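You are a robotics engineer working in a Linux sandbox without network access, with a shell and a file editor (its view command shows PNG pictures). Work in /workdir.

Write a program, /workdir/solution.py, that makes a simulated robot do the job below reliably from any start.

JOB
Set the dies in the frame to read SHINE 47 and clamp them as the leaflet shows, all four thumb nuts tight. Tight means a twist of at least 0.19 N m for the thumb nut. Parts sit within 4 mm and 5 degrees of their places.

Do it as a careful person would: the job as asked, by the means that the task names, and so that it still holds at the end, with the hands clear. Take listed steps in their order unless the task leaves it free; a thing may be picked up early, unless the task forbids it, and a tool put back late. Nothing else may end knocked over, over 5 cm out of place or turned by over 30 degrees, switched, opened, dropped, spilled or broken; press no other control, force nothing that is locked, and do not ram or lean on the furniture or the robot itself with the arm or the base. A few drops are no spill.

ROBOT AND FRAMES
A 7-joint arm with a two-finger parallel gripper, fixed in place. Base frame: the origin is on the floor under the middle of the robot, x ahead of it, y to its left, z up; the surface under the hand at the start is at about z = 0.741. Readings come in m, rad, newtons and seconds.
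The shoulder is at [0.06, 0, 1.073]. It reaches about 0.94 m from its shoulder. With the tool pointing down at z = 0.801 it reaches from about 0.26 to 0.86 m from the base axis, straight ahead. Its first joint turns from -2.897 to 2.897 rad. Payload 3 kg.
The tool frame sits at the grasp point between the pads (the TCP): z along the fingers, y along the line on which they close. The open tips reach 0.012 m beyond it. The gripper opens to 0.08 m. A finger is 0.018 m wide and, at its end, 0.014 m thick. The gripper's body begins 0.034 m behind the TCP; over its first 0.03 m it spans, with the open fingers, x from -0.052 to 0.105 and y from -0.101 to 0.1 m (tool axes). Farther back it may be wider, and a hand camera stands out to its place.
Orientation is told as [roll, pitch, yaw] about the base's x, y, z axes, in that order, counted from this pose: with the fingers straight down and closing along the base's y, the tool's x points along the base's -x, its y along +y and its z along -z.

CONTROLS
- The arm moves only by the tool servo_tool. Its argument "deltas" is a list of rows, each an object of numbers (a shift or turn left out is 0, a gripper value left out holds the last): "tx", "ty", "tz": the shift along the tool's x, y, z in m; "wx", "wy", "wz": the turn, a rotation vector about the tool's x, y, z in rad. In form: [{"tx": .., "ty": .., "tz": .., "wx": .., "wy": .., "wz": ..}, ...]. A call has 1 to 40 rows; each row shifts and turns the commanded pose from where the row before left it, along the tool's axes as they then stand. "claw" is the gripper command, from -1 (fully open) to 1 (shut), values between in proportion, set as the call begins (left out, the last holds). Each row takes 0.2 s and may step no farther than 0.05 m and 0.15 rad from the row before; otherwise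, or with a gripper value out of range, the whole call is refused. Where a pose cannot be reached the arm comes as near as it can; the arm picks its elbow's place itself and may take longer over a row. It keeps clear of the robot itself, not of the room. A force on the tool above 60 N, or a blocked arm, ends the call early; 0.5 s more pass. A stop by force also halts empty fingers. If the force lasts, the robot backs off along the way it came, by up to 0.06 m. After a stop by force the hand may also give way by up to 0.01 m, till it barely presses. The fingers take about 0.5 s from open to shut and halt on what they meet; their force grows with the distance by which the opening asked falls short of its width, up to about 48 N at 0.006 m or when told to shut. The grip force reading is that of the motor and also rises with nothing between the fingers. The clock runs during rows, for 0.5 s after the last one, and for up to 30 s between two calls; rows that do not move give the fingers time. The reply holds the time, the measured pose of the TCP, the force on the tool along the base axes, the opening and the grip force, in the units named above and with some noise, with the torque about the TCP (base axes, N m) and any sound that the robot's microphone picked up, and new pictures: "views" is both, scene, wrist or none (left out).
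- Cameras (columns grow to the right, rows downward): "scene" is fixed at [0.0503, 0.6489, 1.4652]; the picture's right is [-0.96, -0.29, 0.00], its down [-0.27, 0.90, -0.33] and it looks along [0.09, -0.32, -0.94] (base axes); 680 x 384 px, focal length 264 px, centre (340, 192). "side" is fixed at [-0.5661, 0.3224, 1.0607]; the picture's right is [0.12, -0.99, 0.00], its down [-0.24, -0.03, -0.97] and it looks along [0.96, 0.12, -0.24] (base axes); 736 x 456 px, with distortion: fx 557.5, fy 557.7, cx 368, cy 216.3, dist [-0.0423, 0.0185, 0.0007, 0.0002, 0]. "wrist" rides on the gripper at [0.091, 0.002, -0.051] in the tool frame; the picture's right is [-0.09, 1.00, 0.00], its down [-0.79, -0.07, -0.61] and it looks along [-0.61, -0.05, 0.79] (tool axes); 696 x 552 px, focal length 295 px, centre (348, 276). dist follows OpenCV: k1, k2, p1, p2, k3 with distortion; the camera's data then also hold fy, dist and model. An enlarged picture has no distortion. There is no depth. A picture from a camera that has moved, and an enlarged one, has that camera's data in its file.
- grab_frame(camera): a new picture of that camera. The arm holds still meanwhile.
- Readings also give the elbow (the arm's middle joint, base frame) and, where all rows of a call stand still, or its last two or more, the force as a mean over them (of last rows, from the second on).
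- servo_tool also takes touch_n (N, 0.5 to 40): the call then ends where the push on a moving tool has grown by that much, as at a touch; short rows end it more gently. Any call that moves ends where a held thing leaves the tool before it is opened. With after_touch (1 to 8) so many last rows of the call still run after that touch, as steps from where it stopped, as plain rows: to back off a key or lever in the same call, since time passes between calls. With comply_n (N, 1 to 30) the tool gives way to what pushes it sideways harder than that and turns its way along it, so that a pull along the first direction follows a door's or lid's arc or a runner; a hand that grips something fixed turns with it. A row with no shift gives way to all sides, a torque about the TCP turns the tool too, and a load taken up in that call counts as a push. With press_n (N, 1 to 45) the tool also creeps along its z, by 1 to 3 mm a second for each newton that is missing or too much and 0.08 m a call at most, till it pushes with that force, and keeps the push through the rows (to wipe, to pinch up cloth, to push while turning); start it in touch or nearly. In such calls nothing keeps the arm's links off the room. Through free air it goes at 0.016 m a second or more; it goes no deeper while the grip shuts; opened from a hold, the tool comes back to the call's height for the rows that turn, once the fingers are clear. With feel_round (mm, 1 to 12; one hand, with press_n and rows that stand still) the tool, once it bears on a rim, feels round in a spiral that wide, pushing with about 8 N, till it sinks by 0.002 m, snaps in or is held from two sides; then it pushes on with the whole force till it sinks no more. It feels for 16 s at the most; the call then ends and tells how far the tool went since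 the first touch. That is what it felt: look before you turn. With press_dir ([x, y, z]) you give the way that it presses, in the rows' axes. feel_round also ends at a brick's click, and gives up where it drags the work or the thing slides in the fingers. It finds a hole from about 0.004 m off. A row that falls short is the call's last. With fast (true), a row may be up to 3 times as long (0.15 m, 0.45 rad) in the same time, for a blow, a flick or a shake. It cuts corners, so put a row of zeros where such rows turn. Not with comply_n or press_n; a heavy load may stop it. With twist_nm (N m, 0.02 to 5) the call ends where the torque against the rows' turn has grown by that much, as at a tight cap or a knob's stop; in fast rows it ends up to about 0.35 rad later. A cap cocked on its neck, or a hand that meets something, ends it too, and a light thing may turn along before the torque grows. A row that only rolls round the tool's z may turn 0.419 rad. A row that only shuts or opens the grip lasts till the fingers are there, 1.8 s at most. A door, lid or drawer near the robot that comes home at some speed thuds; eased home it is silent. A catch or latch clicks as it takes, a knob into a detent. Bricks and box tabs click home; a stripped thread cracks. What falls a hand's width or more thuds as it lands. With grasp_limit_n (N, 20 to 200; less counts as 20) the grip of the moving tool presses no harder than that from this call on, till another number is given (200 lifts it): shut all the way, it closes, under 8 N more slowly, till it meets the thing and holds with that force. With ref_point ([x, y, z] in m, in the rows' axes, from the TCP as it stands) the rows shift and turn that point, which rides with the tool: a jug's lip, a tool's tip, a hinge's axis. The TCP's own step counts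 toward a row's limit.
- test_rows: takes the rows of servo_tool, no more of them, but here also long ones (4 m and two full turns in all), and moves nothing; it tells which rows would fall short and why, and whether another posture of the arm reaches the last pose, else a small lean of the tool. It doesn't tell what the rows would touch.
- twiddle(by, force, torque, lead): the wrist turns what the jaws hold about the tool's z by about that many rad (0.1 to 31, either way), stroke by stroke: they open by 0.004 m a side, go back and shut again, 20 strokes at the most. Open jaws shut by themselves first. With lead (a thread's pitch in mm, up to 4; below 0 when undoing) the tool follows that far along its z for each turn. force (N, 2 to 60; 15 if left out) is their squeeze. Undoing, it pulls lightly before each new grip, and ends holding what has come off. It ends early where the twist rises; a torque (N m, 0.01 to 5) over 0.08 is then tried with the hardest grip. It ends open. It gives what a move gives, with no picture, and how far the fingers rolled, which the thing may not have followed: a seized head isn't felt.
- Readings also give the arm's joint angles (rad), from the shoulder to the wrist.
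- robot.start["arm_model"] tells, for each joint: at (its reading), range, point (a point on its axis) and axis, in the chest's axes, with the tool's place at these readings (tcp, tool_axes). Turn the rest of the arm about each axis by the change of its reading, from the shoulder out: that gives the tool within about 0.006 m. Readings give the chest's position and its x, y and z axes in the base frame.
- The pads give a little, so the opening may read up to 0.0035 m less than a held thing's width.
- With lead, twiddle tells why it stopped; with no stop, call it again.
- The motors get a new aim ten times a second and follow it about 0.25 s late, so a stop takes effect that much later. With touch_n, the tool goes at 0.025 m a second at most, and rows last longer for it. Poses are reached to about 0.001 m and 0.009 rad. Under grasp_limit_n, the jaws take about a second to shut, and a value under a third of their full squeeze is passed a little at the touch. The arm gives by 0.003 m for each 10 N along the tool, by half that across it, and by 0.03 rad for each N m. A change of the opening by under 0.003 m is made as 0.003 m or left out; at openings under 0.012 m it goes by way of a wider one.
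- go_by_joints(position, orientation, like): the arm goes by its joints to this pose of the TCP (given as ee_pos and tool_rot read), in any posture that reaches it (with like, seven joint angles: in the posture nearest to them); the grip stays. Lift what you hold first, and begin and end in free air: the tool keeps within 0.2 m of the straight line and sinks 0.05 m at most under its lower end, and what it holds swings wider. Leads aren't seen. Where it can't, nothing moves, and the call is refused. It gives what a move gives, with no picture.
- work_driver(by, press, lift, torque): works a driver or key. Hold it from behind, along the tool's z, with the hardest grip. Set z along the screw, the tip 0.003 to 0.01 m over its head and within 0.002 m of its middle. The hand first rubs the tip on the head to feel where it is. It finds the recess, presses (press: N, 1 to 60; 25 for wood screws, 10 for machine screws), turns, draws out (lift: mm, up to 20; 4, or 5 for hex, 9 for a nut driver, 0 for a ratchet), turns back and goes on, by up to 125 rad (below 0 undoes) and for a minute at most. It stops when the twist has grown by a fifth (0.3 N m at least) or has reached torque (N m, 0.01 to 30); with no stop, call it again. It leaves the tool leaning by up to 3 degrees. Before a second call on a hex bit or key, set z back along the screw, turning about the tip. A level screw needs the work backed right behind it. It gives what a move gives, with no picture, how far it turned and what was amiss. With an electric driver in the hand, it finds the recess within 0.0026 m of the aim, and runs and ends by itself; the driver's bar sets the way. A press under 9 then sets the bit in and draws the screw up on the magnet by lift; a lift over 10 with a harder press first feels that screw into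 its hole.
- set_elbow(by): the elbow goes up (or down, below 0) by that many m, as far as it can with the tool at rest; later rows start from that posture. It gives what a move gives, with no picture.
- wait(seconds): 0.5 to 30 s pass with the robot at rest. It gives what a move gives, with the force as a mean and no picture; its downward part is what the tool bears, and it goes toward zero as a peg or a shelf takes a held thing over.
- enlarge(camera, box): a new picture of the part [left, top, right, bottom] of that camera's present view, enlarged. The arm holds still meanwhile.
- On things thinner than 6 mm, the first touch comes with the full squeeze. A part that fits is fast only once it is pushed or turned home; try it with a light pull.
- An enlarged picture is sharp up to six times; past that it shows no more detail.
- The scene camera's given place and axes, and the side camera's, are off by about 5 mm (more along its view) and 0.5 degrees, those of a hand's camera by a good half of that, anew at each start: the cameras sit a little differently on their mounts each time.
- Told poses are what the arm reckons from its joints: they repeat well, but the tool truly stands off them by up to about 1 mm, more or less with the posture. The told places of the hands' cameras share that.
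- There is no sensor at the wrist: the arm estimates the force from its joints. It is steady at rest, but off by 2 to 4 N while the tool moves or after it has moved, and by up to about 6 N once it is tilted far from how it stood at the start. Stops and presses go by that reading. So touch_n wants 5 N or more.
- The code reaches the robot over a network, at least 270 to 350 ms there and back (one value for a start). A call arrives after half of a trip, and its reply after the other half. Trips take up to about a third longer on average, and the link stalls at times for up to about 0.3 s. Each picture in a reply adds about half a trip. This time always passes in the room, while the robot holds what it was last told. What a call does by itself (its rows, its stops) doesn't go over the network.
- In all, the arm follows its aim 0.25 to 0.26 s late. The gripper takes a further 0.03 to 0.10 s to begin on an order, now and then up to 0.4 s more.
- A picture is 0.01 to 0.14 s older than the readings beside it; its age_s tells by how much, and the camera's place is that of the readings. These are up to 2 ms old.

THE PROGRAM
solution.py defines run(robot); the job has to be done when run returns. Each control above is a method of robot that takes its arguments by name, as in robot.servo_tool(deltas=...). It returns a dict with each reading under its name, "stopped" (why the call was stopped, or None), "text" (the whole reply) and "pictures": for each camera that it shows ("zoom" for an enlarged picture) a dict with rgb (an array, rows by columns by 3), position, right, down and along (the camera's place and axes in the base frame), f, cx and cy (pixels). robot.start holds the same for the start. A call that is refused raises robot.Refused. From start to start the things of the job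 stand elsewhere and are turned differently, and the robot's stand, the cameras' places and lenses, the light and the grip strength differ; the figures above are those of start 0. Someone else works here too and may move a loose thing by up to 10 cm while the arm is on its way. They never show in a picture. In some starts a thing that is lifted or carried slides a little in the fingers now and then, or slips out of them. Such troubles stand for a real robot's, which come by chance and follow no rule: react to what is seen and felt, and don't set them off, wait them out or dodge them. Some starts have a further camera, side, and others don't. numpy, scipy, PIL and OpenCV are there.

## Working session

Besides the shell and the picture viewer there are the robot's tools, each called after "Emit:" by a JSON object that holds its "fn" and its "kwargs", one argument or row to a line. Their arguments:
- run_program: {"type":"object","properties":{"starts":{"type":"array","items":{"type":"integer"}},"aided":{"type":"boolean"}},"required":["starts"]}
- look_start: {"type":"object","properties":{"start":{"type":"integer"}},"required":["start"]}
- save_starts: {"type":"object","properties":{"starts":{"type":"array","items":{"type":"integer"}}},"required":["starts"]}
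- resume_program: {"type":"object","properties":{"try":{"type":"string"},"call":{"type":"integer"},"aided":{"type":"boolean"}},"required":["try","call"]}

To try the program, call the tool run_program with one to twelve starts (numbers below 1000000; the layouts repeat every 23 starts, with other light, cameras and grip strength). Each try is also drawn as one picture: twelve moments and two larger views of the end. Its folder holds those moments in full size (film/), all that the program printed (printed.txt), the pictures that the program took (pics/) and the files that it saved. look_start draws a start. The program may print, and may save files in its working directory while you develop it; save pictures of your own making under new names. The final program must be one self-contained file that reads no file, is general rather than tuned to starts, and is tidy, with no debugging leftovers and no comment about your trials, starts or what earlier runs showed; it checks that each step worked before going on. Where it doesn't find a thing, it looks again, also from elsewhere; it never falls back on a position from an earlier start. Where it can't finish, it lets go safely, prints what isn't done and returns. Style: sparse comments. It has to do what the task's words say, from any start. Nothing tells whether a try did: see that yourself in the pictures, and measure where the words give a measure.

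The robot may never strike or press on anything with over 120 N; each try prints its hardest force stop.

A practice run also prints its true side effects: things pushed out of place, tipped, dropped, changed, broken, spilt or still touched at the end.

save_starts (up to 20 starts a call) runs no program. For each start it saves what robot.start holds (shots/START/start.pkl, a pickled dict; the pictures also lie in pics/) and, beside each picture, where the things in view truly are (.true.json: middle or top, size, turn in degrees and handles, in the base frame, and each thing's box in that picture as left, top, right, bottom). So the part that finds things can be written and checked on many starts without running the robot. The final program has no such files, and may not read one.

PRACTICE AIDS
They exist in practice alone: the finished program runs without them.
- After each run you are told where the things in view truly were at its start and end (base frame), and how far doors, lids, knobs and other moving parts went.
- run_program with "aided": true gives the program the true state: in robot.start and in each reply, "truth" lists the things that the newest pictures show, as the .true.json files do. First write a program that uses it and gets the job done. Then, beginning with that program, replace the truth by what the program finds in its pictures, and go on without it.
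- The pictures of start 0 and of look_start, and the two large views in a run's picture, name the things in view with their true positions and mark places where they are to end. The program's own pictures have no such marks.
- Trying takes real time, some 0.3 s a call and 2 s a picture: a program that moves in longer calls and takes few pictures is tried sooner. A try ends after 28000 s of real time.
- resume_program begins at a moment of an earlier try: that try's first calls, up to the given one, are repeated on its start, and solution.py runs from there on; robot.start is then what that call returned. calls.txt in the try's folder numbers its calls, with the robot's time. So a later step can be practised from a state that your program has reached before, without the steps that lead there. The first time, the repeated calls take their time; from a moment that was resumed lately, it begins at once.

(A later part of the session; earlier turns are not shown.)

```bash
cd /workdir && cat src/c_arm.py src/d_bench.py
```

```text
# ---------------------------------------------------------------- the arm

def upright_tool(at, yaw, pitch=0.0):
    return level(at, yaw) @ pose(turn=(0, pitch, 0)) @ FINGERS_DOWN


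def lean_and_twist(tool):
    """The tool's lean from straight down, and its yaw counted from the middle of the wrist's range."""
    lean = unit(np.array([tool[1, 2], -tool[0, 2], 0])) * np.arccos(np.clip(-tool[2, 2], -1, 1))
    return lean, wrap(yaw_of(pose(turn=-lean) @ tool @ FINGERS_DOWN) - bearing(tool[:3, 3]) - np.pi / 4)


def overreach(tool):
    flange = tool[:3, 3] - 0.207 * tool[:3, 2] - SHOULDER
    return norm(flange - 0.088 * unit(flange - flange @ tool[:3, 2] * tool[:3, 2])) - 0.713


def reachable(tool, slack=0.0):
    near = norm((apply(tool, [0 * UP, -0.207 * UP]) - SHOULDER)[:, :2], axis=1).min()
    return overreach(tool) < slack and near > 0.24 - slack and abs(lean_and_twist(tool)[1]) < 2.62 + 20 * slack


def drawn_in(tool):
    """The pose, shifted toward the robot till it is within the arm's length."""
    inward = -unit((tool[:3, 3] - SHOULDER) * (1, 1, 0))
    for _ in range(8):
        tool = pose(inward * max(0, overreach(tool) + 3 * MM)) @ tool
    return tool


def between(start, goal, step=0.04):
    """Poses on the straight way to the goal, turning the way that the wrist's range allows."""
    (lean, twist), (end_lean, end_twist) = lean_and_twist(start), lean_and_twist(goal)
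    yaw = twist + bearing(start[:3, 3]) + np.pi / 4
    turn = end_twist + bearing(goal[:3, 3]) + np.pi / 4 - yaw
    shift = goal[:3, 3] - start[:3, 3]
    count = 1 + int(max(norm(shift) / step, np.hypot(turn, norm(end_lean - lean)) / 0.13))
    return [pose(start[:3, 3] + shift * t, lean + (end_lean - lean) * t) @ upright_tool((0, 0, 0), yaw + turn * t)
            for t in np.arange(1, count + 1) / count]


def through(corners, step):
    return [tool for a, b in zip(corners, corners[1:]) for tool in between(a, b, step)]


def claw_for(opening):
    return float(np.clip(1 - 2 * opening / FULL_OPENING, -1, 1))


class Arm:
    def __init__(self, robot):
        self.robot, self.reading = robot, robot.start
        self.correction = np.eye(4)
        self.held = None
        self.trail = [(np.eye(4), self.tool)]
        self.first_view = self.look()
        self.mount = inv(self.tool) @ self.first_view.camera

    @property
    def tool(self):
        turn = Rotation.from_euler("xyz", self.reading["tool_rot"]).as_rotvec()
        return pose(self.reading["ee_pos"], turn) @ FINGERS_DOWN

    @property
    def opening(self):
        return self.reading["width"]

    def look(self):
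        picture = self.robot.grab_frame(camera="wrist")["pictures"]["wrist"]
        return View(picture, self.tool, self.opening, self.correction)

    def zoom(self, points):
        size = self.first_view.size
        pixels = np.clip(self.first_view.pixels(apply(inv(self.tool @ self.mount), points)), 0, size)
        half = size * np.clip(((np.ptp(pixels, axis=0) + 60) / size).max(), 0.25, 0.98) / 2
        middle = np.clip((pixels.min(0) + pixels.max(0)) / 2, half, size - half)
        reply = self.robot.enlarge(camera="wrist", box=[int(v) for v in (*(middle - half), *(middle + half))])
        return View(reply["pictures"]["zoom"], self.tool, self.opening, self.correction)

    def aim(self):
        """The commanded pose. The motors round it, so the sum of the rows is laid onto several readings."""
        star = 0.12 * np.vstack([np.eye(3), -np.eye(3)])
        summed, read = (np.vstack([apply(place, star) for place in places]) for places in zip(*self.trail))
        turn = Rotation.align_vectors(read - read.mean(0), summed - summed.mean(0))[0].as_rotvec()
        return pose(read.mean(0), turn) @ pose(-summed.mean(0)) @ self.trail[-1][0]

    def follow(self, poses, opening=None, **options):
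        if opening is not None:
            options["claw"] = claw_for(opening)
        start, gripped = self.aim(), self.opening
        steps = [inv(a) @ b for a, b in zip([start] + poses, poses)]
        rows = [dict(zip(("tx", "ty", "tz", "wx", "wy", "wz"), map(float, (*step[:3, 3], *turn_of(step)))))
                for step in steps] + [{}]
        for first in range(0, len(rows), 40):
            self.reading = self.robot.servo_tool(deltas=rows[first:first + 40], **options)
            if stopped := self.reading["stopped"] or "":
                break
        move, (shift, turn) = inv(start) @ poses[-1], self.error(poses[-1])
        on_course = not stopped and shift < 1.3 * MM + 0.007 * norm(move[:3, 3]) and turn < 0.015
        self.trail = self.trail[-7:] * int(on_course) + [(self.trail[-1][0] @ move, self.tool)]
        if self.held and ("left the tool" in stopped or self.opening < gripped - 4 * MM):
            raise Trouble(f"the {self.held.kind} slipped out")
        if stopped and "touch_n" not in options:
            raise Trouble(stopped)

    def error(self, goal):
        off = inv(goal) @ self.tool
        return norm(off[:3, 3]), norm(turn_of(off))

    def settle(self, goal):
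        for _ in range(2):
            shift, turn = self.error(goal)
            if shift > 0.8 * MM or turn > 0.007:
                self.follow(between(self.tool, goal, 0.01))
        shift, turn = self.error(goal)
        if shift > 2 * MM or turn > 0.02:
            raise Trouble("the hand fell short of its pose")

    def ease(self, goal, touch=8):
        """A gentle straight move that ends at a touch; tells whether it arrived."""
        self.follow(between(self.tool, goal, 4 * MM), touch_n=touch)
        return self.error(goal)[0] < 2 * MM

    def rise(self, height):
        self.follow(between(self.tool, raised(self.tool, height), 0.012))

    def grip(self, opening):
        self.reading = self.robot.servo_tool(deltas=[{}] * 4, claw=claw_for(opening))

    def twiddle(self, angle, torque):
        """Screws down the nut between the fingers; tells whether the twist rose to the torque."""
        self.reading = self.robot.twiddle(by=angle, force=15, torque=torque, lead=PITCH)
        self.trail = [(np.eye(4), self.tool)]
        return "twist" in (self.reading["stopped"] or "")


# ---------------------------------------------------------------- what lies where

class Bench:
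    """The frame, the loose parts, and a map of the table round them."""

    CELL, COUNT = 4 * MM, 401
    CLUTTER_HEIGHT = 0.30

    def __init__(self, frame, views):
        self.frame, self.parts, frame.fixed = frame, [], True
        self.height, self.mm = frame.place[2, 3], frame.shape.mm
        self.shapes = {kind: Shape(kind, self.mm / MM) for kind in (*GLYPHS, "spacer", "bar", "nut")}
        self.bare = self._bare_table(views)
        self._map_clutter()

    def at(self, x, y, z, yaw=0.0):
        """A pose given in the kit's mm on the frame."""
        return self.frame.place @ level(np.multiply((x, y, z), self.mm), yaw)

    def cells(self, points):
        index = np.rint(apply(inv(self.frame.place), points)[..., :2] / self.CELL).astype(int) + self.COUNT // 2
        index = np.clip(index, 0, self.COUNT - 1)
        return index[..., 1], index[..., 0]

    def spots(self, mask):
        rows, columns = (np.argwhere(mask) - self.COUNT // 2).T * self.CELL
        return apply(self.frame.place, np.column_stack([columns, rows, 0 * rows]))

    def solid_points(self, ignore=None):
        return np.vstack([part.points for part in [self.frame, *self.parts] if part is not ignore])

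    def _depth(self, mask):
        return (ndimage.distance_transform_edt(mask) - ndimage.distance_transform_edt(~mask)) * self.CELL

    def _relief(self, points, width):
        heights = np.zeros((self.COUNT, self.COUNT))
        np.maximum.at(heights, self.cells(points), points[:, 2] - self.height)
        return cv2.dilate(heights, disc(width))

    def _bare_table(self, views):
        """Grows the even, dark surface outward from the frame, picture by picture."""
        bare = np.zeros((self.COUNT, self.COUNT), bool)
        ring, ground = abs(self._depth(self._relief(self.frame.points, 3) == 0) - 0.03) < 0.02, self.spots(~bare)
        for view in sorted(views, key=lambda v: norm(v.camera[:3, 3] - self.frame.centre)):
            top, _ = view.from_above(np.log(view.rgb + 12), self.frame.place, self.CELL, self.COUNT)
            rough = np.max([ndimage.gaussian_gradient_magnitude(colour, 1) for colour in cv2.split(top)], axis=0)
            shown = view.shows(apply(inv(view.camera), ground)).reshape(bare.shape)
            labels = ndimage.label(ndimage.binary_opening(shown & (rough < 0.06), disc(3)))[0]
            seeds = (bare | ring) & (labels > 0)
            for label in np.flatnonzero(np.bincount(labels[seeds]) > 60):
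                if abs(np.median(top[labels == label], axis=0) - np.median(top[seeds], axis=0)).max() < 0.4:
                    bare |= labels == label
        return bare

    def _map_clutter(self):
        """What is neither table nor a known part counts as tall, except on the robot's own side."""
        self.bare |= self._relief(self.solid_points(), 5) > 0
        free = cv2.morphologyEx(cv2.dilate(np.uint8(self.bare), disc(3)), cv2.MORPH_CLOSE, disc(13))
        self.inland = self._depth(free > 0)
        front = np.argwhere(free[:self.COUNT // 2])[:, ::-1]
        robot = np.column_stack(self.cells(SHOULDER + 0.4 * compass(16)))[:, ::-1]
        cv2.fillConvexPoly(free, cv2.convexHull(np.int32(np.vstack([front, front - (0, 40), robot]))), 1)
        broad = cv2.dilate(cv2.morphologyEx(1 - free, cv2.MORPH_OPEN, np.ones((41, 41))), disc(15)) > 0
        self.off_leaflet, self.off_clutter = self._depth((free > 0) | ~broad), self._depth((free > 0) | broad)

    def room(self, points):
        """How far the points keep from clutter and from the leaflet, which leans back."""
        heights = points[:, 2] - self.height
        low = heights < self.CLUTTER_HEIGHT
        here = self.cells(points[low])
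        ahead = self.cells(points[low] - 0.45 * np.outer(heights[low], self.frame.place[:3, 1]))
        leaflet = np.maximum(self.off_leaflet[here], self.off_leaflet[ahead])
        return np.minimum(leaflet, self.off_clutter[here] - 0.015).min(initial=1.0)

    def clearance(self, place, boxes, obstacles):
        """The gap from boxes at a pose to the obstacle points."""
        local = apply(inv(place), obstacles)
        local = local[((local > boxes.min((0, 1)) - 0.02) & (local < boxes.max((0, 1)) + 0.02)).all(1)]
        return gap(local, boxes).min(initial=0.02)

    def route(self, start, goal, opening, held):
        """Poses that lead over the parts and round the clutter."""
        body = hand_points(opening)
        if held:
            body = np.vstack([body, held.points])
        relief = self._relief(self.solid_points(), 9) + self.height + 8 * MM

        def turned_as(tool, at):
            return pose(at - tool[:3, 3]) @ tool

        hub = self.at(0, -50, 0)[:3, 3]
        detours = ([], [turned_as(start, goal[:3, 3])], [turned_as(goal, start[:3, 3])],
                   [turned_as(start, hub), turned_as(goal, hub)])
        wanted = min(0.01, self.room(apply(start, body)), self.room(apply(goal, body))) - 5 * MM
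        for floor, detour in product((0, self.height + self.CLUTTER_HEIGHT + 0.04), detours):
            corners = [start, *detour, goal]
            for tool in through(corners, 0.012):
                swept = apply(tool, body)
                floor = max(floor, tool[2, 3] + (relief[self.cells(swept)] - swept[:, 2]).max())
            corners = [drawn_in(raised(corner, max(0, floor - corner[2, 3]))) for corner in corners]
            way = through(corners, 0.012)
            if all(reachable(tool, 2 * MM) and self.room(apply(tool, body)) > wanted for tool in way):
                break
        return through([start, *corners, goal], 0.025 if held else 0.04)

    def fitted(self, part, view, shift, reaches=CLOSE):
        """The part fitted to a picture. It lies level on some face, unless it is seen to lean on another."""
        shape, points, yaw = part.shape, part.points, yaw_of(part.place)
        others = [other for other in (self.frame, *self.parts) if other.kind != part.kind or not other.overlaps(part)]
        view.screens = [other for other in others if other.fixed or norm(other.centre - part.centre) < 0.12]
        ground, axes = np.array([*part.centre[:2], points[:, 2].min()]), level(part.centre, yaw)
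        for ledge in self.height + np.array([0, POCKET_FLOOR, RAIL_TOP]) * self.mm:
            if abs(ground[2] - ledge) < 3.5 * MM:
                ground[2] = ledge
        rolls = shape.rolls if part.toppled or reaches != WIDE and part.kind not in GLYPHS else [0]
        guesses = sorted((shape.lying(ground, yaw, roll) for roll in rolls), key=part.distance)
        flat = best_of(refine(guess, view, axes, shift, (0, 0, 0.1), reaches) for guess in guesses)
        extent = abs(apply(inv(axes), points)).max(0) + (5 * MM, 5 * MM, 0.1)
        if self.clearance(axes, np.array([[-extent, extent]]), np.vstack([other.points for other in others])) > 0:
            return flat
        turn = (0.01, 0.05, 0.05) if part.kind == "bar" else (0.12, 0.12, 0.05)
        guesses = [part, *(flat.moved(axes, 3 * MM * UP, way * turn) for way in compass(4))]
        leaning = best_of(refine(guess, view, axes, (3, 3, 4), turn, reaches) for guess in guesses)
        return likelier(flat, leaning, 3.5 * MM)

    def update(self, view, centre, radius, wanted=None):
        """Brings the list of parts up to date with a picture. A wanted kind is also sought toppled."""
        known, unseen = [], []
        for part in self.parts:
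            inside = norm((part.points - centre)[:, :2], axis=1).max() < radius - 0.02
            if not (part.fixed or inside and view.shows_all(part)):
                unseen.append(part)
            elif part.fixed or refine(part, view, part.place, (0.2, 0.2, 0.2), reaches=(2,)).score > 0.65:
                known.append(part)
        view.screens = []
        found = distinct(part for kinds in (GLYPHS, ["spacer"], ["bar"], ["nut"]) for part in
                         self._detect(view, [self.shapes[kind].patterns[0] for kind in kinds], centre, radius, known))
        if wanted and all(part.kind != wanted or part.fixed for part in found + known + unseen):
            found += distinct(part for pattern in self.shapes[wanted].patterns[1:]
                              for part in self._detect(view, [pattern], centre, radius, known + found))
        self.parts = found + known + [old for old in unseen if not any(map(old.overlaps, found))]
        if found:
            self._map_clutter()

    def _detect(self, view, patterns, centre, radius, known):
        first, ground = patterns[0], np.array([*centre[:2], self.height])
        relief = self.height + self._relief(np.vstack([part.points for part in (self.frame, *known)]), 1)
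        spins = np.arange(6 if first.cue == "yellow" else 1) * np.pi / 6

        def at_height(height, spin=0.0):
            ray = view.camera[:3, 3] - (*hit.centre[:2], self.height + first.height)
            return hit.moved(np.eye(4), ray / ray[2] * (height - self.height), spin * UP)

        for hit in distinct(match_patterns(view, patterns, ground, radius, 0.74 if len(patterns) > 1 else 0.65)):
            if self.inland[self.cells(hit.centre)] < -0.045 or not view.shows_all(hit):
                continue
            if any(old.kind == hit.kind and old.overlaps(at_height(old.points[:, 2].min())) for old in known):
                continue
            ledges = np.unique(np.percentile(relief[self.cells(hit.points)], (30, 55, 85)).round(3))
            part = best_of(self.fitted(at_height(*way), view, (5, 5, 0.5), WIDE) for way in product(ledges, spins))
            if part.score > (0.5 if part.kind == "spacer" else 0.66) and not any(map(part.overlaps, known)):
                yield Part(part.shape, part.place, (hit.score + part.score) / 2)
```

```bash
cd /workdir && cat src/e_grasp.py src/f_survey.py
```

```text
# ---------------------------------------------------------------- grasps

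Grasp = namedtuple("Grasp", "cost hold width opening final")
ENDS, SIDES = (0, np.pi), (-np.pi / 2, np.pi / 2)
STEEPEST = 1.1


@cache
def holds(shape):
    """Ways to hold a part, the preferred first. Only a final one can put it into the frame."""
    if shape.kind == "nut":
        ways = [(0, yaw, NUT_WIDTH, (0, 0, 7)) for yaw in np.arange(24) * np.pi / 12]
    elif shape.kind == "bar":
        ways = [(0, yaw, 20, (0, 0, 3.5)) for yaw in ENDS]
        ways += [(10 + abs(x) / 50, yaw, 20, (x, 0, 3.5)) for yaw in ENDS for x in (-150, -100, -50, 50, 100, 150)]
    else:
        across = np.ptp(shape.points[:, 0]) / shape.mm
        ways = [(0, yaw, 62, (0, 0, 11)) for yaw in ENDS]
        ways += [(10 + abs(y) / 4, yaw, across, (0, y, 5)) for yaw in SIDES for y in (0, -11, 11, -22, 22)]
    options = []
    for (cost, yaw, width, tips), pitch in product(ways, np.arange(-5, 6) * 0.13):
        final = cost == 0 and abs(pitch) < (0.1 if shape.kind in ("nut", "bar") else 0.2)
        corner = 9 * MM * abs(np.sin(pitch))
        hold = upright_tool(np.multiply(tips, shape.mm) + corner * UP, yaw, pitch) @ pose((0, 0, -FINGER_TIP))
        options.append(Grasp(max(cost, 0 if final else 10) + 22 * abs(pitch), hold, width * shape.mm, 0, final))
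    return sorted(options, key=lambda option: option.cost)


def lean_to_set_down(held):
    """The tool's pitch that brings a held part as near upright as the table lets the hand."""
    hand, wanted = hand_points(0.05), np.arctan2(held.place[0, 2], -held.place[2, 2])
    for pitch in np.linspace(np.clip(wanted, -STEEPEST, STEEPEST), 0, 24):
        up = np.array([np.sin(pitch), 0, -np.cos(pitch)])
        if (hand @ up + 0.04 * hand[:, 2]).min() > (held.points @ up).min() + 2 * MM:
            break
    return pitch


def righting_holds(part):
    """Ways to hold a toppled part, first those that leave it most nearly upright."""
    shape, options = part.shape, []
    if part.kind == "nut":
        ways = [(yaw, NUT_WIDTH, (0, 0, z)) for yaw in np.arange(12) * np.pi / 6 for z in (12, 9.5)]
    else:
        ways = [(yaw, 62, (x, 0, 15)) for yaw in ENDS for x in (0, -9, 9)]
        ways += [(yaw, np.ptp(shape.points[:, 0]) / shape.mm, (0, y, 5)) for yaw in SIDES for y in (0, -32, 32)]
    for (yaw, width, spot), pitch, aside in product(ways, np.arange(-36, 36) * np.pi / 36, (0, -5.5, 5.5)):
        hold = upright_tool(np.multiply(spot, shape.mm), yaw, pitch) @ pose((aside * MM, 0, -8 * MM))
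        tool, held = part.place @ hold, Part(shape, inv(hold))
        if -tool[2, 2] > np.cos(STEEPEST) and abs(tool[2, 1]) < 0.4:
            left = tilt_of(upright_tool((0, 0, 0), 0, lean_to_set_down(held)) @ held.place)
            options.append(Grasp(10 + 30 * max(left, 0.15) + abs(aside) / 5, hold, width * shape.mm, 0, False))
    return sorted(options, key=lambda option: option.cost)


def awkwardness(bench, tool, opening, obstacles):
    """A cost for working with the hand at this pose; infinite where it cannot."""
    if not (reachable(tool) and reachable(raised(tool, 0.04))):
        return np.inf
    points = apply(tool, hand_points(opening))
    clear = min(points[:, 2].min() - bench.height,
                *(bench.clearance(raised(tool, up), hand_boxes(opening), obstacles) for up in (0, 0.012)))
    if clear < 0.5 * MM:
        return np.inf
    return (max(0, 3 - clear / MM) ** 2 + 0.6 * max(0, 8 - bench.room(points) / MM)
            + 0.15 * lean_and_twist(tool)[1] ** 2)


def tools_for(target, shape, in_hand):
    """The tool poses that put a held part on its target."""
    period = np.pi / 6 if shape.kind == "nut" else shape.period
    return [target @ level((0, 0, 0), yaw) @ inv(in_hand) for yaw in np.arange(0, 6.2, period)]


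def plan_grasp(bench, part, target, obstacles, limit=np.inf):
    best, options = Grasp(np.inf, None, 0, 0, False), holds(part.shape)
    if part.toppled:
        options, obstacles = righting_holds(part), np.vstack([obstacles, part.points])
    for grasp in options:
        if grasp.cost >= min(best.cost, limit):
            break
        if grasp.final and not any(map(reachable, tools_for(target, part.shape, inv(grasp.hold)))):
            grasp = grasp._replace(cost=grasp.cost + 10, final=False)
        for spare, extra in ((13 * MM, 0), (6 * MM, 2)):
            opening = min(FULL_OPENING, grasp.width + spare)
            cost = grasp.cost + extra + awkwardness(bench, part.place @ grasp.hold, opening, obstacles)
            if cost < min(best.cost, limit):
                best = grasp._replace(cost=cost, opening=opening)
    return best


def plan_set_down(bench, held, tool, opening, target, dragging):
    """A tool pose that leaves the held part on free table, where it can be taken properly."""
    now, obstacles, pitch = apply(tool, held.centre), bench.solid_points(), lean_to_set_down(held)
    step, turns = (0.01, (0, -0.1, 0.1)) if dragging else (0.03, np.arange(-3, 5) * np.pi / 4)
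    moves = product(np.arange(-12, 13) * step, np.arange(-12, 13) * step, turns)
    best, least = None, np.inf
    for effort, x, y, turn in sorted((20 * np.hypot(x, y) + abs(turn), x, y, turn) for x, y, turn in moves):
        if effort >= least:
            break
        ground, goal = np.array([now[0] + x, now[1] + y, bench.height]), upright_tool(0 * UP, yaw_of(tool) + turn, pitch)
        goal = pose(ground - (*apply(goal, held.centre)[:2], apply(goal, held.points)[:, 2].min())) @ goal
        lying = goal @ held.place
        part = Part(held.shape, level(ground, yaw_of(goal) + np.arctan2(*held.place[1, :2])))
        if tilt_of(lying) > 0.4:
            # It will have to be turned again, with the hand leaning far to either side.
            effort += 150 * max(0, 0.12 - norm((obstacles[::9] - ground)[:, :2], axis=1).min())
            effort += 60 * abs(norm((ground - SHOULDER)[:2]) - 0.52) + 200 * max(0, 0.1 - bench.inland[bench.cells(ground)])
        if effort >= least:
            continue
        if not reachable(goal) or bench.inland[bench.cells(part.points[::7])].min() < 0.015:
            continue
        if bench.clearance(part.place, part.shape.boxes, obstacles) < 0.012:
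            continue
        if dragging and min(bench.clearance(way @ held.place, part.shape.boxes, obstacles)
                            for way in between(tool, goal, 0.01)) < 0:
            continue
        cost = effort + awkwardness(bench, goal, opening + 0.01, obstacles)
        if cost < least:
            cost += plan_grasp(bench, part, target, obstacles, min(9, least - cost)).cost
        if cost < least:
            best, least = goal, cost
    return best


def plan_push(bench, bar, target):
    """Start and end for shut fingers that push a hemmed-in bar along till an end can be gripped."""
    obstacles, plans = bench.solid_points(bar), []
    for side, yaw in product((-1, 1), (-np.pi / 2, np.pi / 2)):
        start = bar.place @ upright_tool((-side * (bar.shape.boxes[0, 1, 0] + 0.02), 0, FINGER_TIP + 4 * MM), yaw)
        cost = awkwardness(bench, start, 0, obstacles)
        for length in np.arange(0.02, 0.13, 0.015):
            pushed = Part(bar.shape, bar.place @ pose((side * length, 0, 0)))
            cost += 1 + 30 * (bench.clearance(pushed.place, bar.shape.boxes, obstacles) < 0)
            end = pose(bar.place[:3, 0] * side * (length + 6 * MM)) @ start
            plans.append((cost + plan_grasp(bench, pushed, target, obstacles, 16).cost, start, end))
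    cost, start, end = min(plans, key=lambda plan: plan[0])
    if np.isinf(cost):
        raise Trouble("no way to free the bar")
    return start, end


# ---------------------------------------------------------------- first look round

# Over the frame: x, y and height in m, yaw and pitch in degrees.
CALIBRATION_POSES = (
    (-0.2, 0, 0.22, 0, 0), (-0.14, 0, 0.075, 0, 0), (0, 0, 0.075, 0, 0), (0.1, 0, 0.075, 0, 0),
    (0.1, 0, 0.14, 0, 25), (0.13, -0.02, 0.09, 45, 0), (0.13, 0, 0.075, 90, 0), (0, 0, 0.22, 90, 0),
    (0, -0.1, 0.14, 90, -20), (0, 0.03, 0.16, 90, 20), (-0.13, 0, 0.075, 90, 0), (-0.13, -0.02, 0.09, 135, 0),
    (-0.1, 0, 0.14, 180, 25), (-0.1, 0, 0.075, 180, 0), (0, 0, 0.075, 180, 0), (0.14, 0, 0.075, 180, 0),
    (0.2, 0, 0.22, 180, 0))


def sweep(arm):
    """Looks down from high up, from the hand's own bearing outward, till the frame's surroundings are seen."""
    bearings = list(bearing(arm.tool[:3, 3]) + 0.42 * np.arange(-7, 8))
    middle, frame, sights = bearings[7] - 0.1, None, []
    arm.rise(max(0, ROUGH_TABLE_HEIGHT + 0.38 - arm.tool[2, 3]))
    while bearings := sorted((b for b in bearings if abs(b) < 2.5), key=lambda b: abs(b - middle)):
        heading = bearings.pop(0)
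        if frame and abs(heading - middle) > 1.1:
            break
        ground = level((*SHOULDER[:2], ROUGH_TABLE_HEIGHT), heading)
        arm.follow(between(arm.tool, ground @ upright_tool((0.51, 0, 0.38), 0, 0.26)))
        view, centre = arm.look(), apply(ground, (0.58, 0, 0))
        sights.append((view, centre))
        for place, scale in frame_candidates(view, centre):
            found, _ = fit_frame([view], place, scale, (14, 10, 7, 5, 3))
            found.score -= abs(np.log(found.shape.mm / MM)) ** 2 * 8
            if found.score > (frame.score if frame else 0.8):
                frame, middle = found, bearing(found.centre)
    if frame is None:
        raise Trouble("the frame is not to be seen")
    return frame, sights


def survey(arm):
    """Finds the frame, calibrates the wrist camera on it, and maps the table."""
    frame, sights = sweep(arm)
    far_views, near_views = [view for view, _ in sights], []
    frame, _ = fit_frame(far_views, frame.place, frame.shape.mm / MM, (10, 7, 5, 3), calibrate=True)
    for *at, yaw, pitch in CALIBRATION_POSES:
        tool = frame.place @ upright_tool(at, *np.radians([yaw, pitch]))
        if reachable(tool):
            arm.follow(between(arm.tool, tool))
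            near_views.append(arm.look())
    frame, arm.correction = fit_frame(near_views + far_views, frame.place, frame.shape.mm / MM,
                                      (10, 7, 5, 3, 2, 1.5, 1, 0.7, 0.7), calibrate=True)
    if frame.score < 0.7:
        raise Trouble("the frame could not be measured")
    arm.mount = arm.mount @ arm.correction
    for view in far_views:
        view.camera = view.camera @ arm.correction
    bench = Bench(frame, far_views)
    for view, centre in sights:
        bench.update(view, centre, 0.36)
    return bench
```

```bash
cd /workdir && cat src/g_job.py
```

```text
# ---------------------------------------------------------------- handling

class Handler:
    """Finds, takes and puts down loose parts."""

    def __init__(self, arm, bench):
        self.arm, self.bench, self.grips = arm, bench, 0

    def travel(self, goal, opening=None):
        arm = self.arm
        arm.follow(self.bench.route(arm.tool, goal, opening or arm.opening, arm.held), opening)
        if arm.error(goal)[0] > 0.012:
            raise Trouble("the hand fell short of its pose")

    def descend(self, goal, opening=None):
        """Brings the empty fingers down to a pose, gently on the last stretch."""
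        if self.arm.error(goal)[0] > 0.06:
            self.travel(raised(goal, 0.035), opening)
        if self.arm.error(goal)[0] > 0.01:
            self.arm.settle(raised(goal, 0.02))
        if not self.arm.ease(goal):
            raise Trouble("the fingers met something on their way down")

    def view_from(self, point, distance=0.27):
        """A tool pose from which the camera looks steeply down on a point."""
        options = []
        for turn, pitch in product((0, -0.5, 0.5, 1.0, 1.6, 2.9), (0.4, 0.25, 0.1, -0.05)):
            camera = upright_tool((0, 0, 0), bearing(point) + turn, pitch) @ self.arm.mount
            tool = drawn_in(pose(point - apply(camera, (0, -0.1 * distance, distance))) @ camera @ inv(self.arm.mount))
            sight = (tool @ self.arm.mount)[:3, 3] - point
            crowding = max(0, 0.02 - self.bench.room(apply(tool, hand_points(FULL_OPENING))))
            options.append((abs(turn) + 25 * norm(sight[:2]) + 200 * crowding + 100 * (not reachable(tool)), tool))
        return min(options, key=lambda option: option[0])[1]

    def scan(self, point, kind):
        self.travel(self.view_from(point), FULL_OPENING)
        self.bench.update(self.arm.look(), point, 0.24, kind)

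    def measure(self, part, shift=(2, 2, 0.3)):
        """A close look at a part that is in view."""
        view = self.arm.zoom(part.points)
        seen = self.bench.fitted(part, view, shift)
        if seen.score < 0.8:
            seen = best_of([seen, self.bench.fitted(part, view, shift, WIDE + CLOSE)])
        if seen.score < 0.6:
            raise Trouble(f"the {part.kind} is not where it was expected")
        part.place = seen.place
        return part

    def search_spots(self):
        grid = np.zeros_like(self.bench.bare)
        grid[::50, ::50] = True
        spots = self.bench.spots(grid & (self.bench.inland > -0.03))
        return sorted((spot for spot in spots if norm((spot - SHOULDER)[:2]) < 0.95),
                      key=lambda spot: norm(spot - self.arm.tool[:3, 3]))

    def locate(self, kind, target):
        """Looks for a loose part where one was last seen, and then all over the table."""
        def effort(part):
            if norm(part.centre - target[:3, 3]) < 0.04:
                return -np.inf
            return min(30, plan_grasp(self.bench, part, target, self.bench.solid_points(part)).cost) - 60 * part.score

        spots, looked_at = self.search_spots(), None
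        for _ in range(len(spots) + 10):
            part = min((p for p in self.bench.parts if p.kind == kind and not p.fixed), key=effort, default=None)
            if part and looked_at is not None and norm(part.centre - looked_at) < 0.04:
                try:
                    return self.measure(part)
                except Trouble:
                    self.bench.parts.remove(part)
            elif part or spots:
                looked_at = part.centre if part else spots.pop(0)
                self.scan(looked_at, kind)
        raise Trouble(f"the {kind} is not to be found")

    def seize(self, part, grasp):
        arm, bench = self.arm, self.bench
        lookout, along = raised(part.place @ grasp.hold, 0.04), 2
        if part.kind == "bar":
            # A bar's lengthwise place shows well only from over one of its ends.
            over_end = lookout @ pose((0.085, 0, 0))
            free = grasp.final and awkwardness(bench, over_end, grasp.opening, bench.solid_points()) < 5
            lookout, along = (over_end, 2) if free else (lookout, 0)
        self.travel(lookout, grasp.opening)
        expected = part.place
        if norm(turn_of(inv(expected) @ self.measure(part, (along, 2, 0.3)).place)) > 0.3:
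            raise Trouble(f"the {part.kind} lies otherwise than it seemed")
        self.descend(part.place @ grasp.hold)
        arm.grip(0)
        self.grips += 1
        if abs(arm.opening - grasp.width) > 4 * MM:
            raise Trouble(f"the grip missed the {part.kind}")
        bench.parts.remove(part)
        in_hand = inv(arm.tool) @ part.place
        arm.held = Part(part.shape, pose(in_hand[:3, 3] * (1, 0, 1), turn_of(inv(grasp.hold))))

    def let_go(self, rise=0.04):
        held, self.arm.held = self.arm.held, None
        if held:
            held = Part(held.shape, self.arm.tool @ held.place)
            self.bench.parts.append(held)
        self.arm.grip(self.arm.opening + 9 * MM)
        if rise:
            self.arm.rise(rise)
        return held

    def set_down(self, target):
        """Leaves the held part where it can be taken properly. A bar held off its middle is dragged there."""
        arm = self.arm
        dragging = abs(arm.held.centre[0]) > 0.04
        goal = plan_set_down(self.bench, arm.held, arm.tool, arm.opening, target, dragging)
        if goal is None:
            arm.ease(raised(arm.tool, self.bench.height - apply(arm.tool, arm.held.points)[:, 2].min()))
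        elif dragging:
            arm.ease(raised(goal, 0.5 * MM), touch=15)
        else:
            self.travel(raised(goal, 0.015))
            arm.ease(goal)
        self.let_go()

    def check_hold(self):
        """Measures the held part in the fingers; tells how far it has moved there."""
        held, tool = self.arm.held, self.arm.tool
        part = Part(held.shape, tool @ held.place)
        view = self.arm.zoom(part.points)
        slide, tip = {"bar": (0, 0.03), "nut": (0, 0.12)}.get(part.kind, (3, 0.12))
        sunk = best_of(refine(part.moved(tool, drop * MM * UP), view, tool, (0, 0.3, 2)) for drop in (0, 3, 6))
        tipped = best_of(refine(guess.moved(tool, 0 * UP, (0, way * tip, 0)), view, tool, (slide, 0.3, 2), (0, tip, 0))
                         for guess in (sunk, part) for way in (0, -1, 1, -2, 2))
        seen = likelier(sunk, tipped, 2 * MM)
        if seen.score < 0.5:
            raise Trouble(f"the {part.kind} does not show in the fingers as it should")
        if seen is tipped or (seen.centre - part.centre) @ tool[:3, 2] > 0:
            self.arm.held = Part(held.shape, inv(tool) @ seen.place)
        return self.arm.held.distance(held)

    def push(self, bar, target):
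        start, end = plan_push(self.bench, bar, target)
        self.arm.grip(0)
        self.descend(start)
        self.arm.ease(end, touch=15)
        bar.place = pose(self.arm.tool[:3, 3] - start[:3, 3]) @ bar.place
        self.arm.rise(0.04)

    def fetch(self, part, target):
        """Takes the part so that it can go to its target, or else moves it to where it can be so taken."""
        grasp = plan_grasp(self.bench, part, target, self.bench.solid_points(part))
        if grasp.hold is None:
            if part.kind != "bar":
                raise Trouble(f"no way to grip the {part.kind}")
            self.push(part, target)
            return False
        self.seize(part, grasp)
        if not grasp.final:
            self.set_down(target)
        return grasp.final

    def lower(self, target, height):
        """Carries the held part over its target and lowers it there, trying a little aside where it catches."""
        arm, kind = self.arm, self.arm.held.kind
        tool = min(filter(reachable, tools_for(target, arm.held.shape, arm.held.place)),
                   key=lambda tool: abs(lean_and_twist(tool)[1]), default=None)
        if tool is None:
            raise Trouble(f"the {kind} is held the wrong way round")
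        target = tool @ arm.held.place
        for nudge in (0 * UP, 0 * UP, *1.3 * MM * compass(4)):
            self.travel(raised(tool, height + 0.008))
            self.check_hold()
            tool = target @ pose(nudge) @ inv(arm.held.place)
            if np.isinf(awkwardness(self.bench, tool, arm.opening, self.bench.solid_points())):
                raise Trouble(f"the {kind} has slid too far in the fingers")
            arm.settle(raised(tool, height))
            # A bar that catches at one end tips in the fingers without being felt.
            if arm.ease(tool) and (kind != "bar" or self.check_hold() < 4 * MM):
                return
        raise Trouble(f"the {kind} caught on its way down")


# ---------------------------------------------------------------- the job

class Job(Handler):
    ATTEMPTS = 10

    @staticmethod
    def sits(part, target, slack):
        """Whether a part is on its target, within slack (mm) along the frame's axes."""
        off = inv(target) @ part.place
        turn = max(tilt_of(off), 0 if part.kind == "nut" else abs(wrap(yaw_of(off), part.shape.period)))
        return (abs(off[:3, 3]) / MM < slack).all() and turn < {"bar": 0.016, "nut": 0.15}.get(part.kind, 0.05)

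    def recover(self, target):
        if self.arm.held and self.arm.opening > 8 * MM:
            self.set_down(target)
        else:
            self.let_go()

    def persist(self, name, target, attempt):
        """Repeats an attempt till it tells of success, freeing the hand after any trouble."""
        troubled = False
        for _ in range(self.ATTEMPTS):
            try:
                if troubled:
                    self.recover(target)
                troubled = False
                if attempt():
                    return
            except Trouble as trouble:
                print(f"{name}: {trouble}; trying again")
                troubled = True
        raise Trouble(f"no success with the {name}")

    def install(self, kind, target, slack, put):
        """Finds and puts in a part till it is seen to sit on its target."""
        def attempt():
            part = self.locate(kind, target)
            if not self.sits(part, target, slack):
                part = put(part)
            if part:
                part.fixed = self.sits(part, target, slack)
            return part and part.fixed

        self.persist(kind, target, attempt)

    def middle_of_gap(self, x):
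        """The middle of the free stretch of the pocket about x."""
        taken = np.array([-POCKET_END, POCKET_END])
        for part in self.bench.parts:
            if part.fixed:
                taken = np.append(taken, apply(inv(self.bench.frame.place), part.points)[:, 0] / self.bench.mm)
        return (taken[taken < x].max() + taken[taken > x].min()) / 2

    def set_die(self, kind, x, press):
        """Lowers a die into the pocket beside its place and slides it there, pressing a little beyond."""
        def place(at):
            return self.bench.at(at, 0, POCKET_FLOOR + 0.4)

        def put(part):
            inside = self.sits(part, place(x), (8, 2, 2))
            if not self.fetch(part, place(x)):
                return None
            if not inside:
                self.lower(place(np.clip(self.middle_of_gap(x), x - 5, x + 5)), 0.024)
            off = inv(place(x + press)) @ self.arm.tool @ self.arm.held.place
            self.arm.ease(pose(-off[0, 3] * place(x)[:3, 0]) @ self.arm.aim(), touch=15)
            return self.measure(self.let_go())

        for die in self.bench.parts:
            die.fixed &= die.kind != kind
        if kind == "spacer":
            x = self.middle_of_gap(x)
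        self.install(kind, place(x), (1.5 if press else 2, 2, 2), put)

    def check_row(self):
        """Looks over the whole row, and sets again whatever is not in its place."""
        def attempt():
            self.travel(self.view_from(bench.frame.centre), FULL_OPENING)
            view, amiss = self.arm.zoom(bench.frame.points), dict(ROW)
            for part in bench.parts:
                if part.fixed and (seen := bench.fitted(part, view, (2, 2, 0.3))).score > 0.58:
                    if self.sits(seen, bench.at(ROW[part.kind][0], 0, POCKET_FLOOR), (3, 3, 3)):
                        del amiss[part.kind]
            grips = self.grips
            for kind, place in amiss.items():
                self.set_die(kind, *place)
            return grips == self.grips

        bench = self.bench
        self.persist("row", bench.frame.place, attempt)

    def lay_bar(self, y):
        # The inner finger has to stay over the dies, so the bar slides down the last of the studs by itself.
        seat, on_studs = self.bench.at(0, y, RAIL_TOP), self.bench.at(0, y, POCKET_FLOOR + DIE_HEIGHT - 1)

        def put(part):
            if not self.fetch(part, on_studs):
                return None
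            self.lower(on_studs, 0.016)
            bar = self.let_go(rise=0.08)
            bar.place = raised(bar.place, seat[2, 3] - bar.place[2, 3])
            return self.measure(bar, (0.5, 2, 0.3))

        self.install("bar", seat, (4, 3, 3), put)

    def turn_nut(self, place, angle, torque):
        """Screws down the nut that stands at a place; tells whether its twist rose to the torque."""
        tips = place[:3, 3] + 8 * self.bench.mm * UP
        tool = upright_tool(tips, bearing(tips) + np.pi / 4) @ pose((0, 0, -FINGER_TIP))
        self.descend(tool, NUT_WIDTH * self.bench.mm + 0.012)
        return self.arm.twiddle(angle, torque)

    def fit_nut(self, x, y):
        seat, on_thread = self.bench.at(x, y, RAIL_TOP + BAR_HEIGHT), self.bench.at(x, y, STUD_TOP - 5)

        def put(nut):
            if self.sits(nut, on_thread, (4, 4, 9)):
                nut.place = on_thread
            elif self.fetch(nut, on_thread):
                self.lower(on_thread, 0.01)
                nut = self.let_go(rise=0)
            else:
                return None
            for _ in range(4):
                stopped = self.turn_nut(nut.place, 14, TIGHT)
                nut.place = raised(nut.place, max(seat[2, 3] - nut.place[2, 3], -14 / (2 * np.pi) * PITCH * MM))
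                if stopped:
                    break
            self.arm.rise(0.04)
            return self.measure(nut, (0.5, 0.5, 3))

        self.install("nut", seat, (3, 3, 1.5), put)

    def tighten(self, x, y):
        seat = self.bench.at(x, y, RAIL_TOP + BAR_HEIGHT)

        def attempt():
            tight = self.turn_nut(seat, 3, TIGHT)
            if tight:
                self.turn_nut(seat, 0.8, TIGHT_WITH_MARGIN)
            self.arm.rise(0.03)
            return tight

        self.persist("nut", seat, attempt)

    def withdraw(self):
        if self.arm.held:
            self.recover(self.bench.frame.place)
        self.let_go()
        self.travel(self.view_from(self.bench.frame.centre, 0.3))


# Each die's place along the pocket and the way it is pressed there. The slack is gathered about the spacer.
ROW = {kind: (-POCKET_END + (i + 0.5) * DIE_WIDTH, -0.9) for i, kind in enumerate("SHINE")}
ROW |= {kind: (POCKET_END - (i + 0.5) * DIE_WIDTH, 0.9) for i, kind in enumerate("74")}
ROW["spacer"] = ((ROW["E"][0] + ROW["4"][0]) / 2, 0)
STUDS = {"back left": (-STUD_X, STUD_Y), "back right": (STUD_X, STUD_Y),
         "front right": (STUD_X, -STUD_Y), "front left": (-STUD_X, -STUD_Y)}
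STEPS = [*((f"setting {kind}", Job.set_die, kind, *ROW[kind]) for kind in "SHINE"),
         ("setting 4", Job.set_die, "4", ROW["4"][0] - 3.5, 0),
         ("setting 7", Job.set_die, "7", *ROW["7"]),
         ("closing up 47", Job.set_die, "4", *ROW["4"]),
         ("setting the spacer", Job.set_die, "spacer", *ROW["spacer"]),
         ("checking the row", Job.check_row),
         ("laying the back bar", Job.lay_bar, STUD_Y),
         ("laying the front bar", Job.lay_bar, -STUD_Y),
         *((f"fitting the {name} nut", Job.fit_nut, *stud) for name, stud in STUDS.items()),
         *((f"tightening the {name} nut", Job.tighten, *stud) for name, stud in STUDS.items())]


def run(robot):
    arm, job, steps = Arm(robot), None, list(STEPS)
    try:
        job = Job(arm, survey(arm))
        while steps:
            name, action, *arguments = steps[0]
            action(job, *arguments)
            print("Done:", name)
            steps.pop(0)
    except (Trouble, robot.Refused) as trouble:
        print(f"Stopped: {trouble}. Not done:", ", ".join(step[0] for step in steps))
    for _ in range(3 if job else 0):
        try:
            job.withdraw()
            break
        except (Trouble, robot.Refused) as trouble:
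            print(f"Withdrawing: {trouble}")
```

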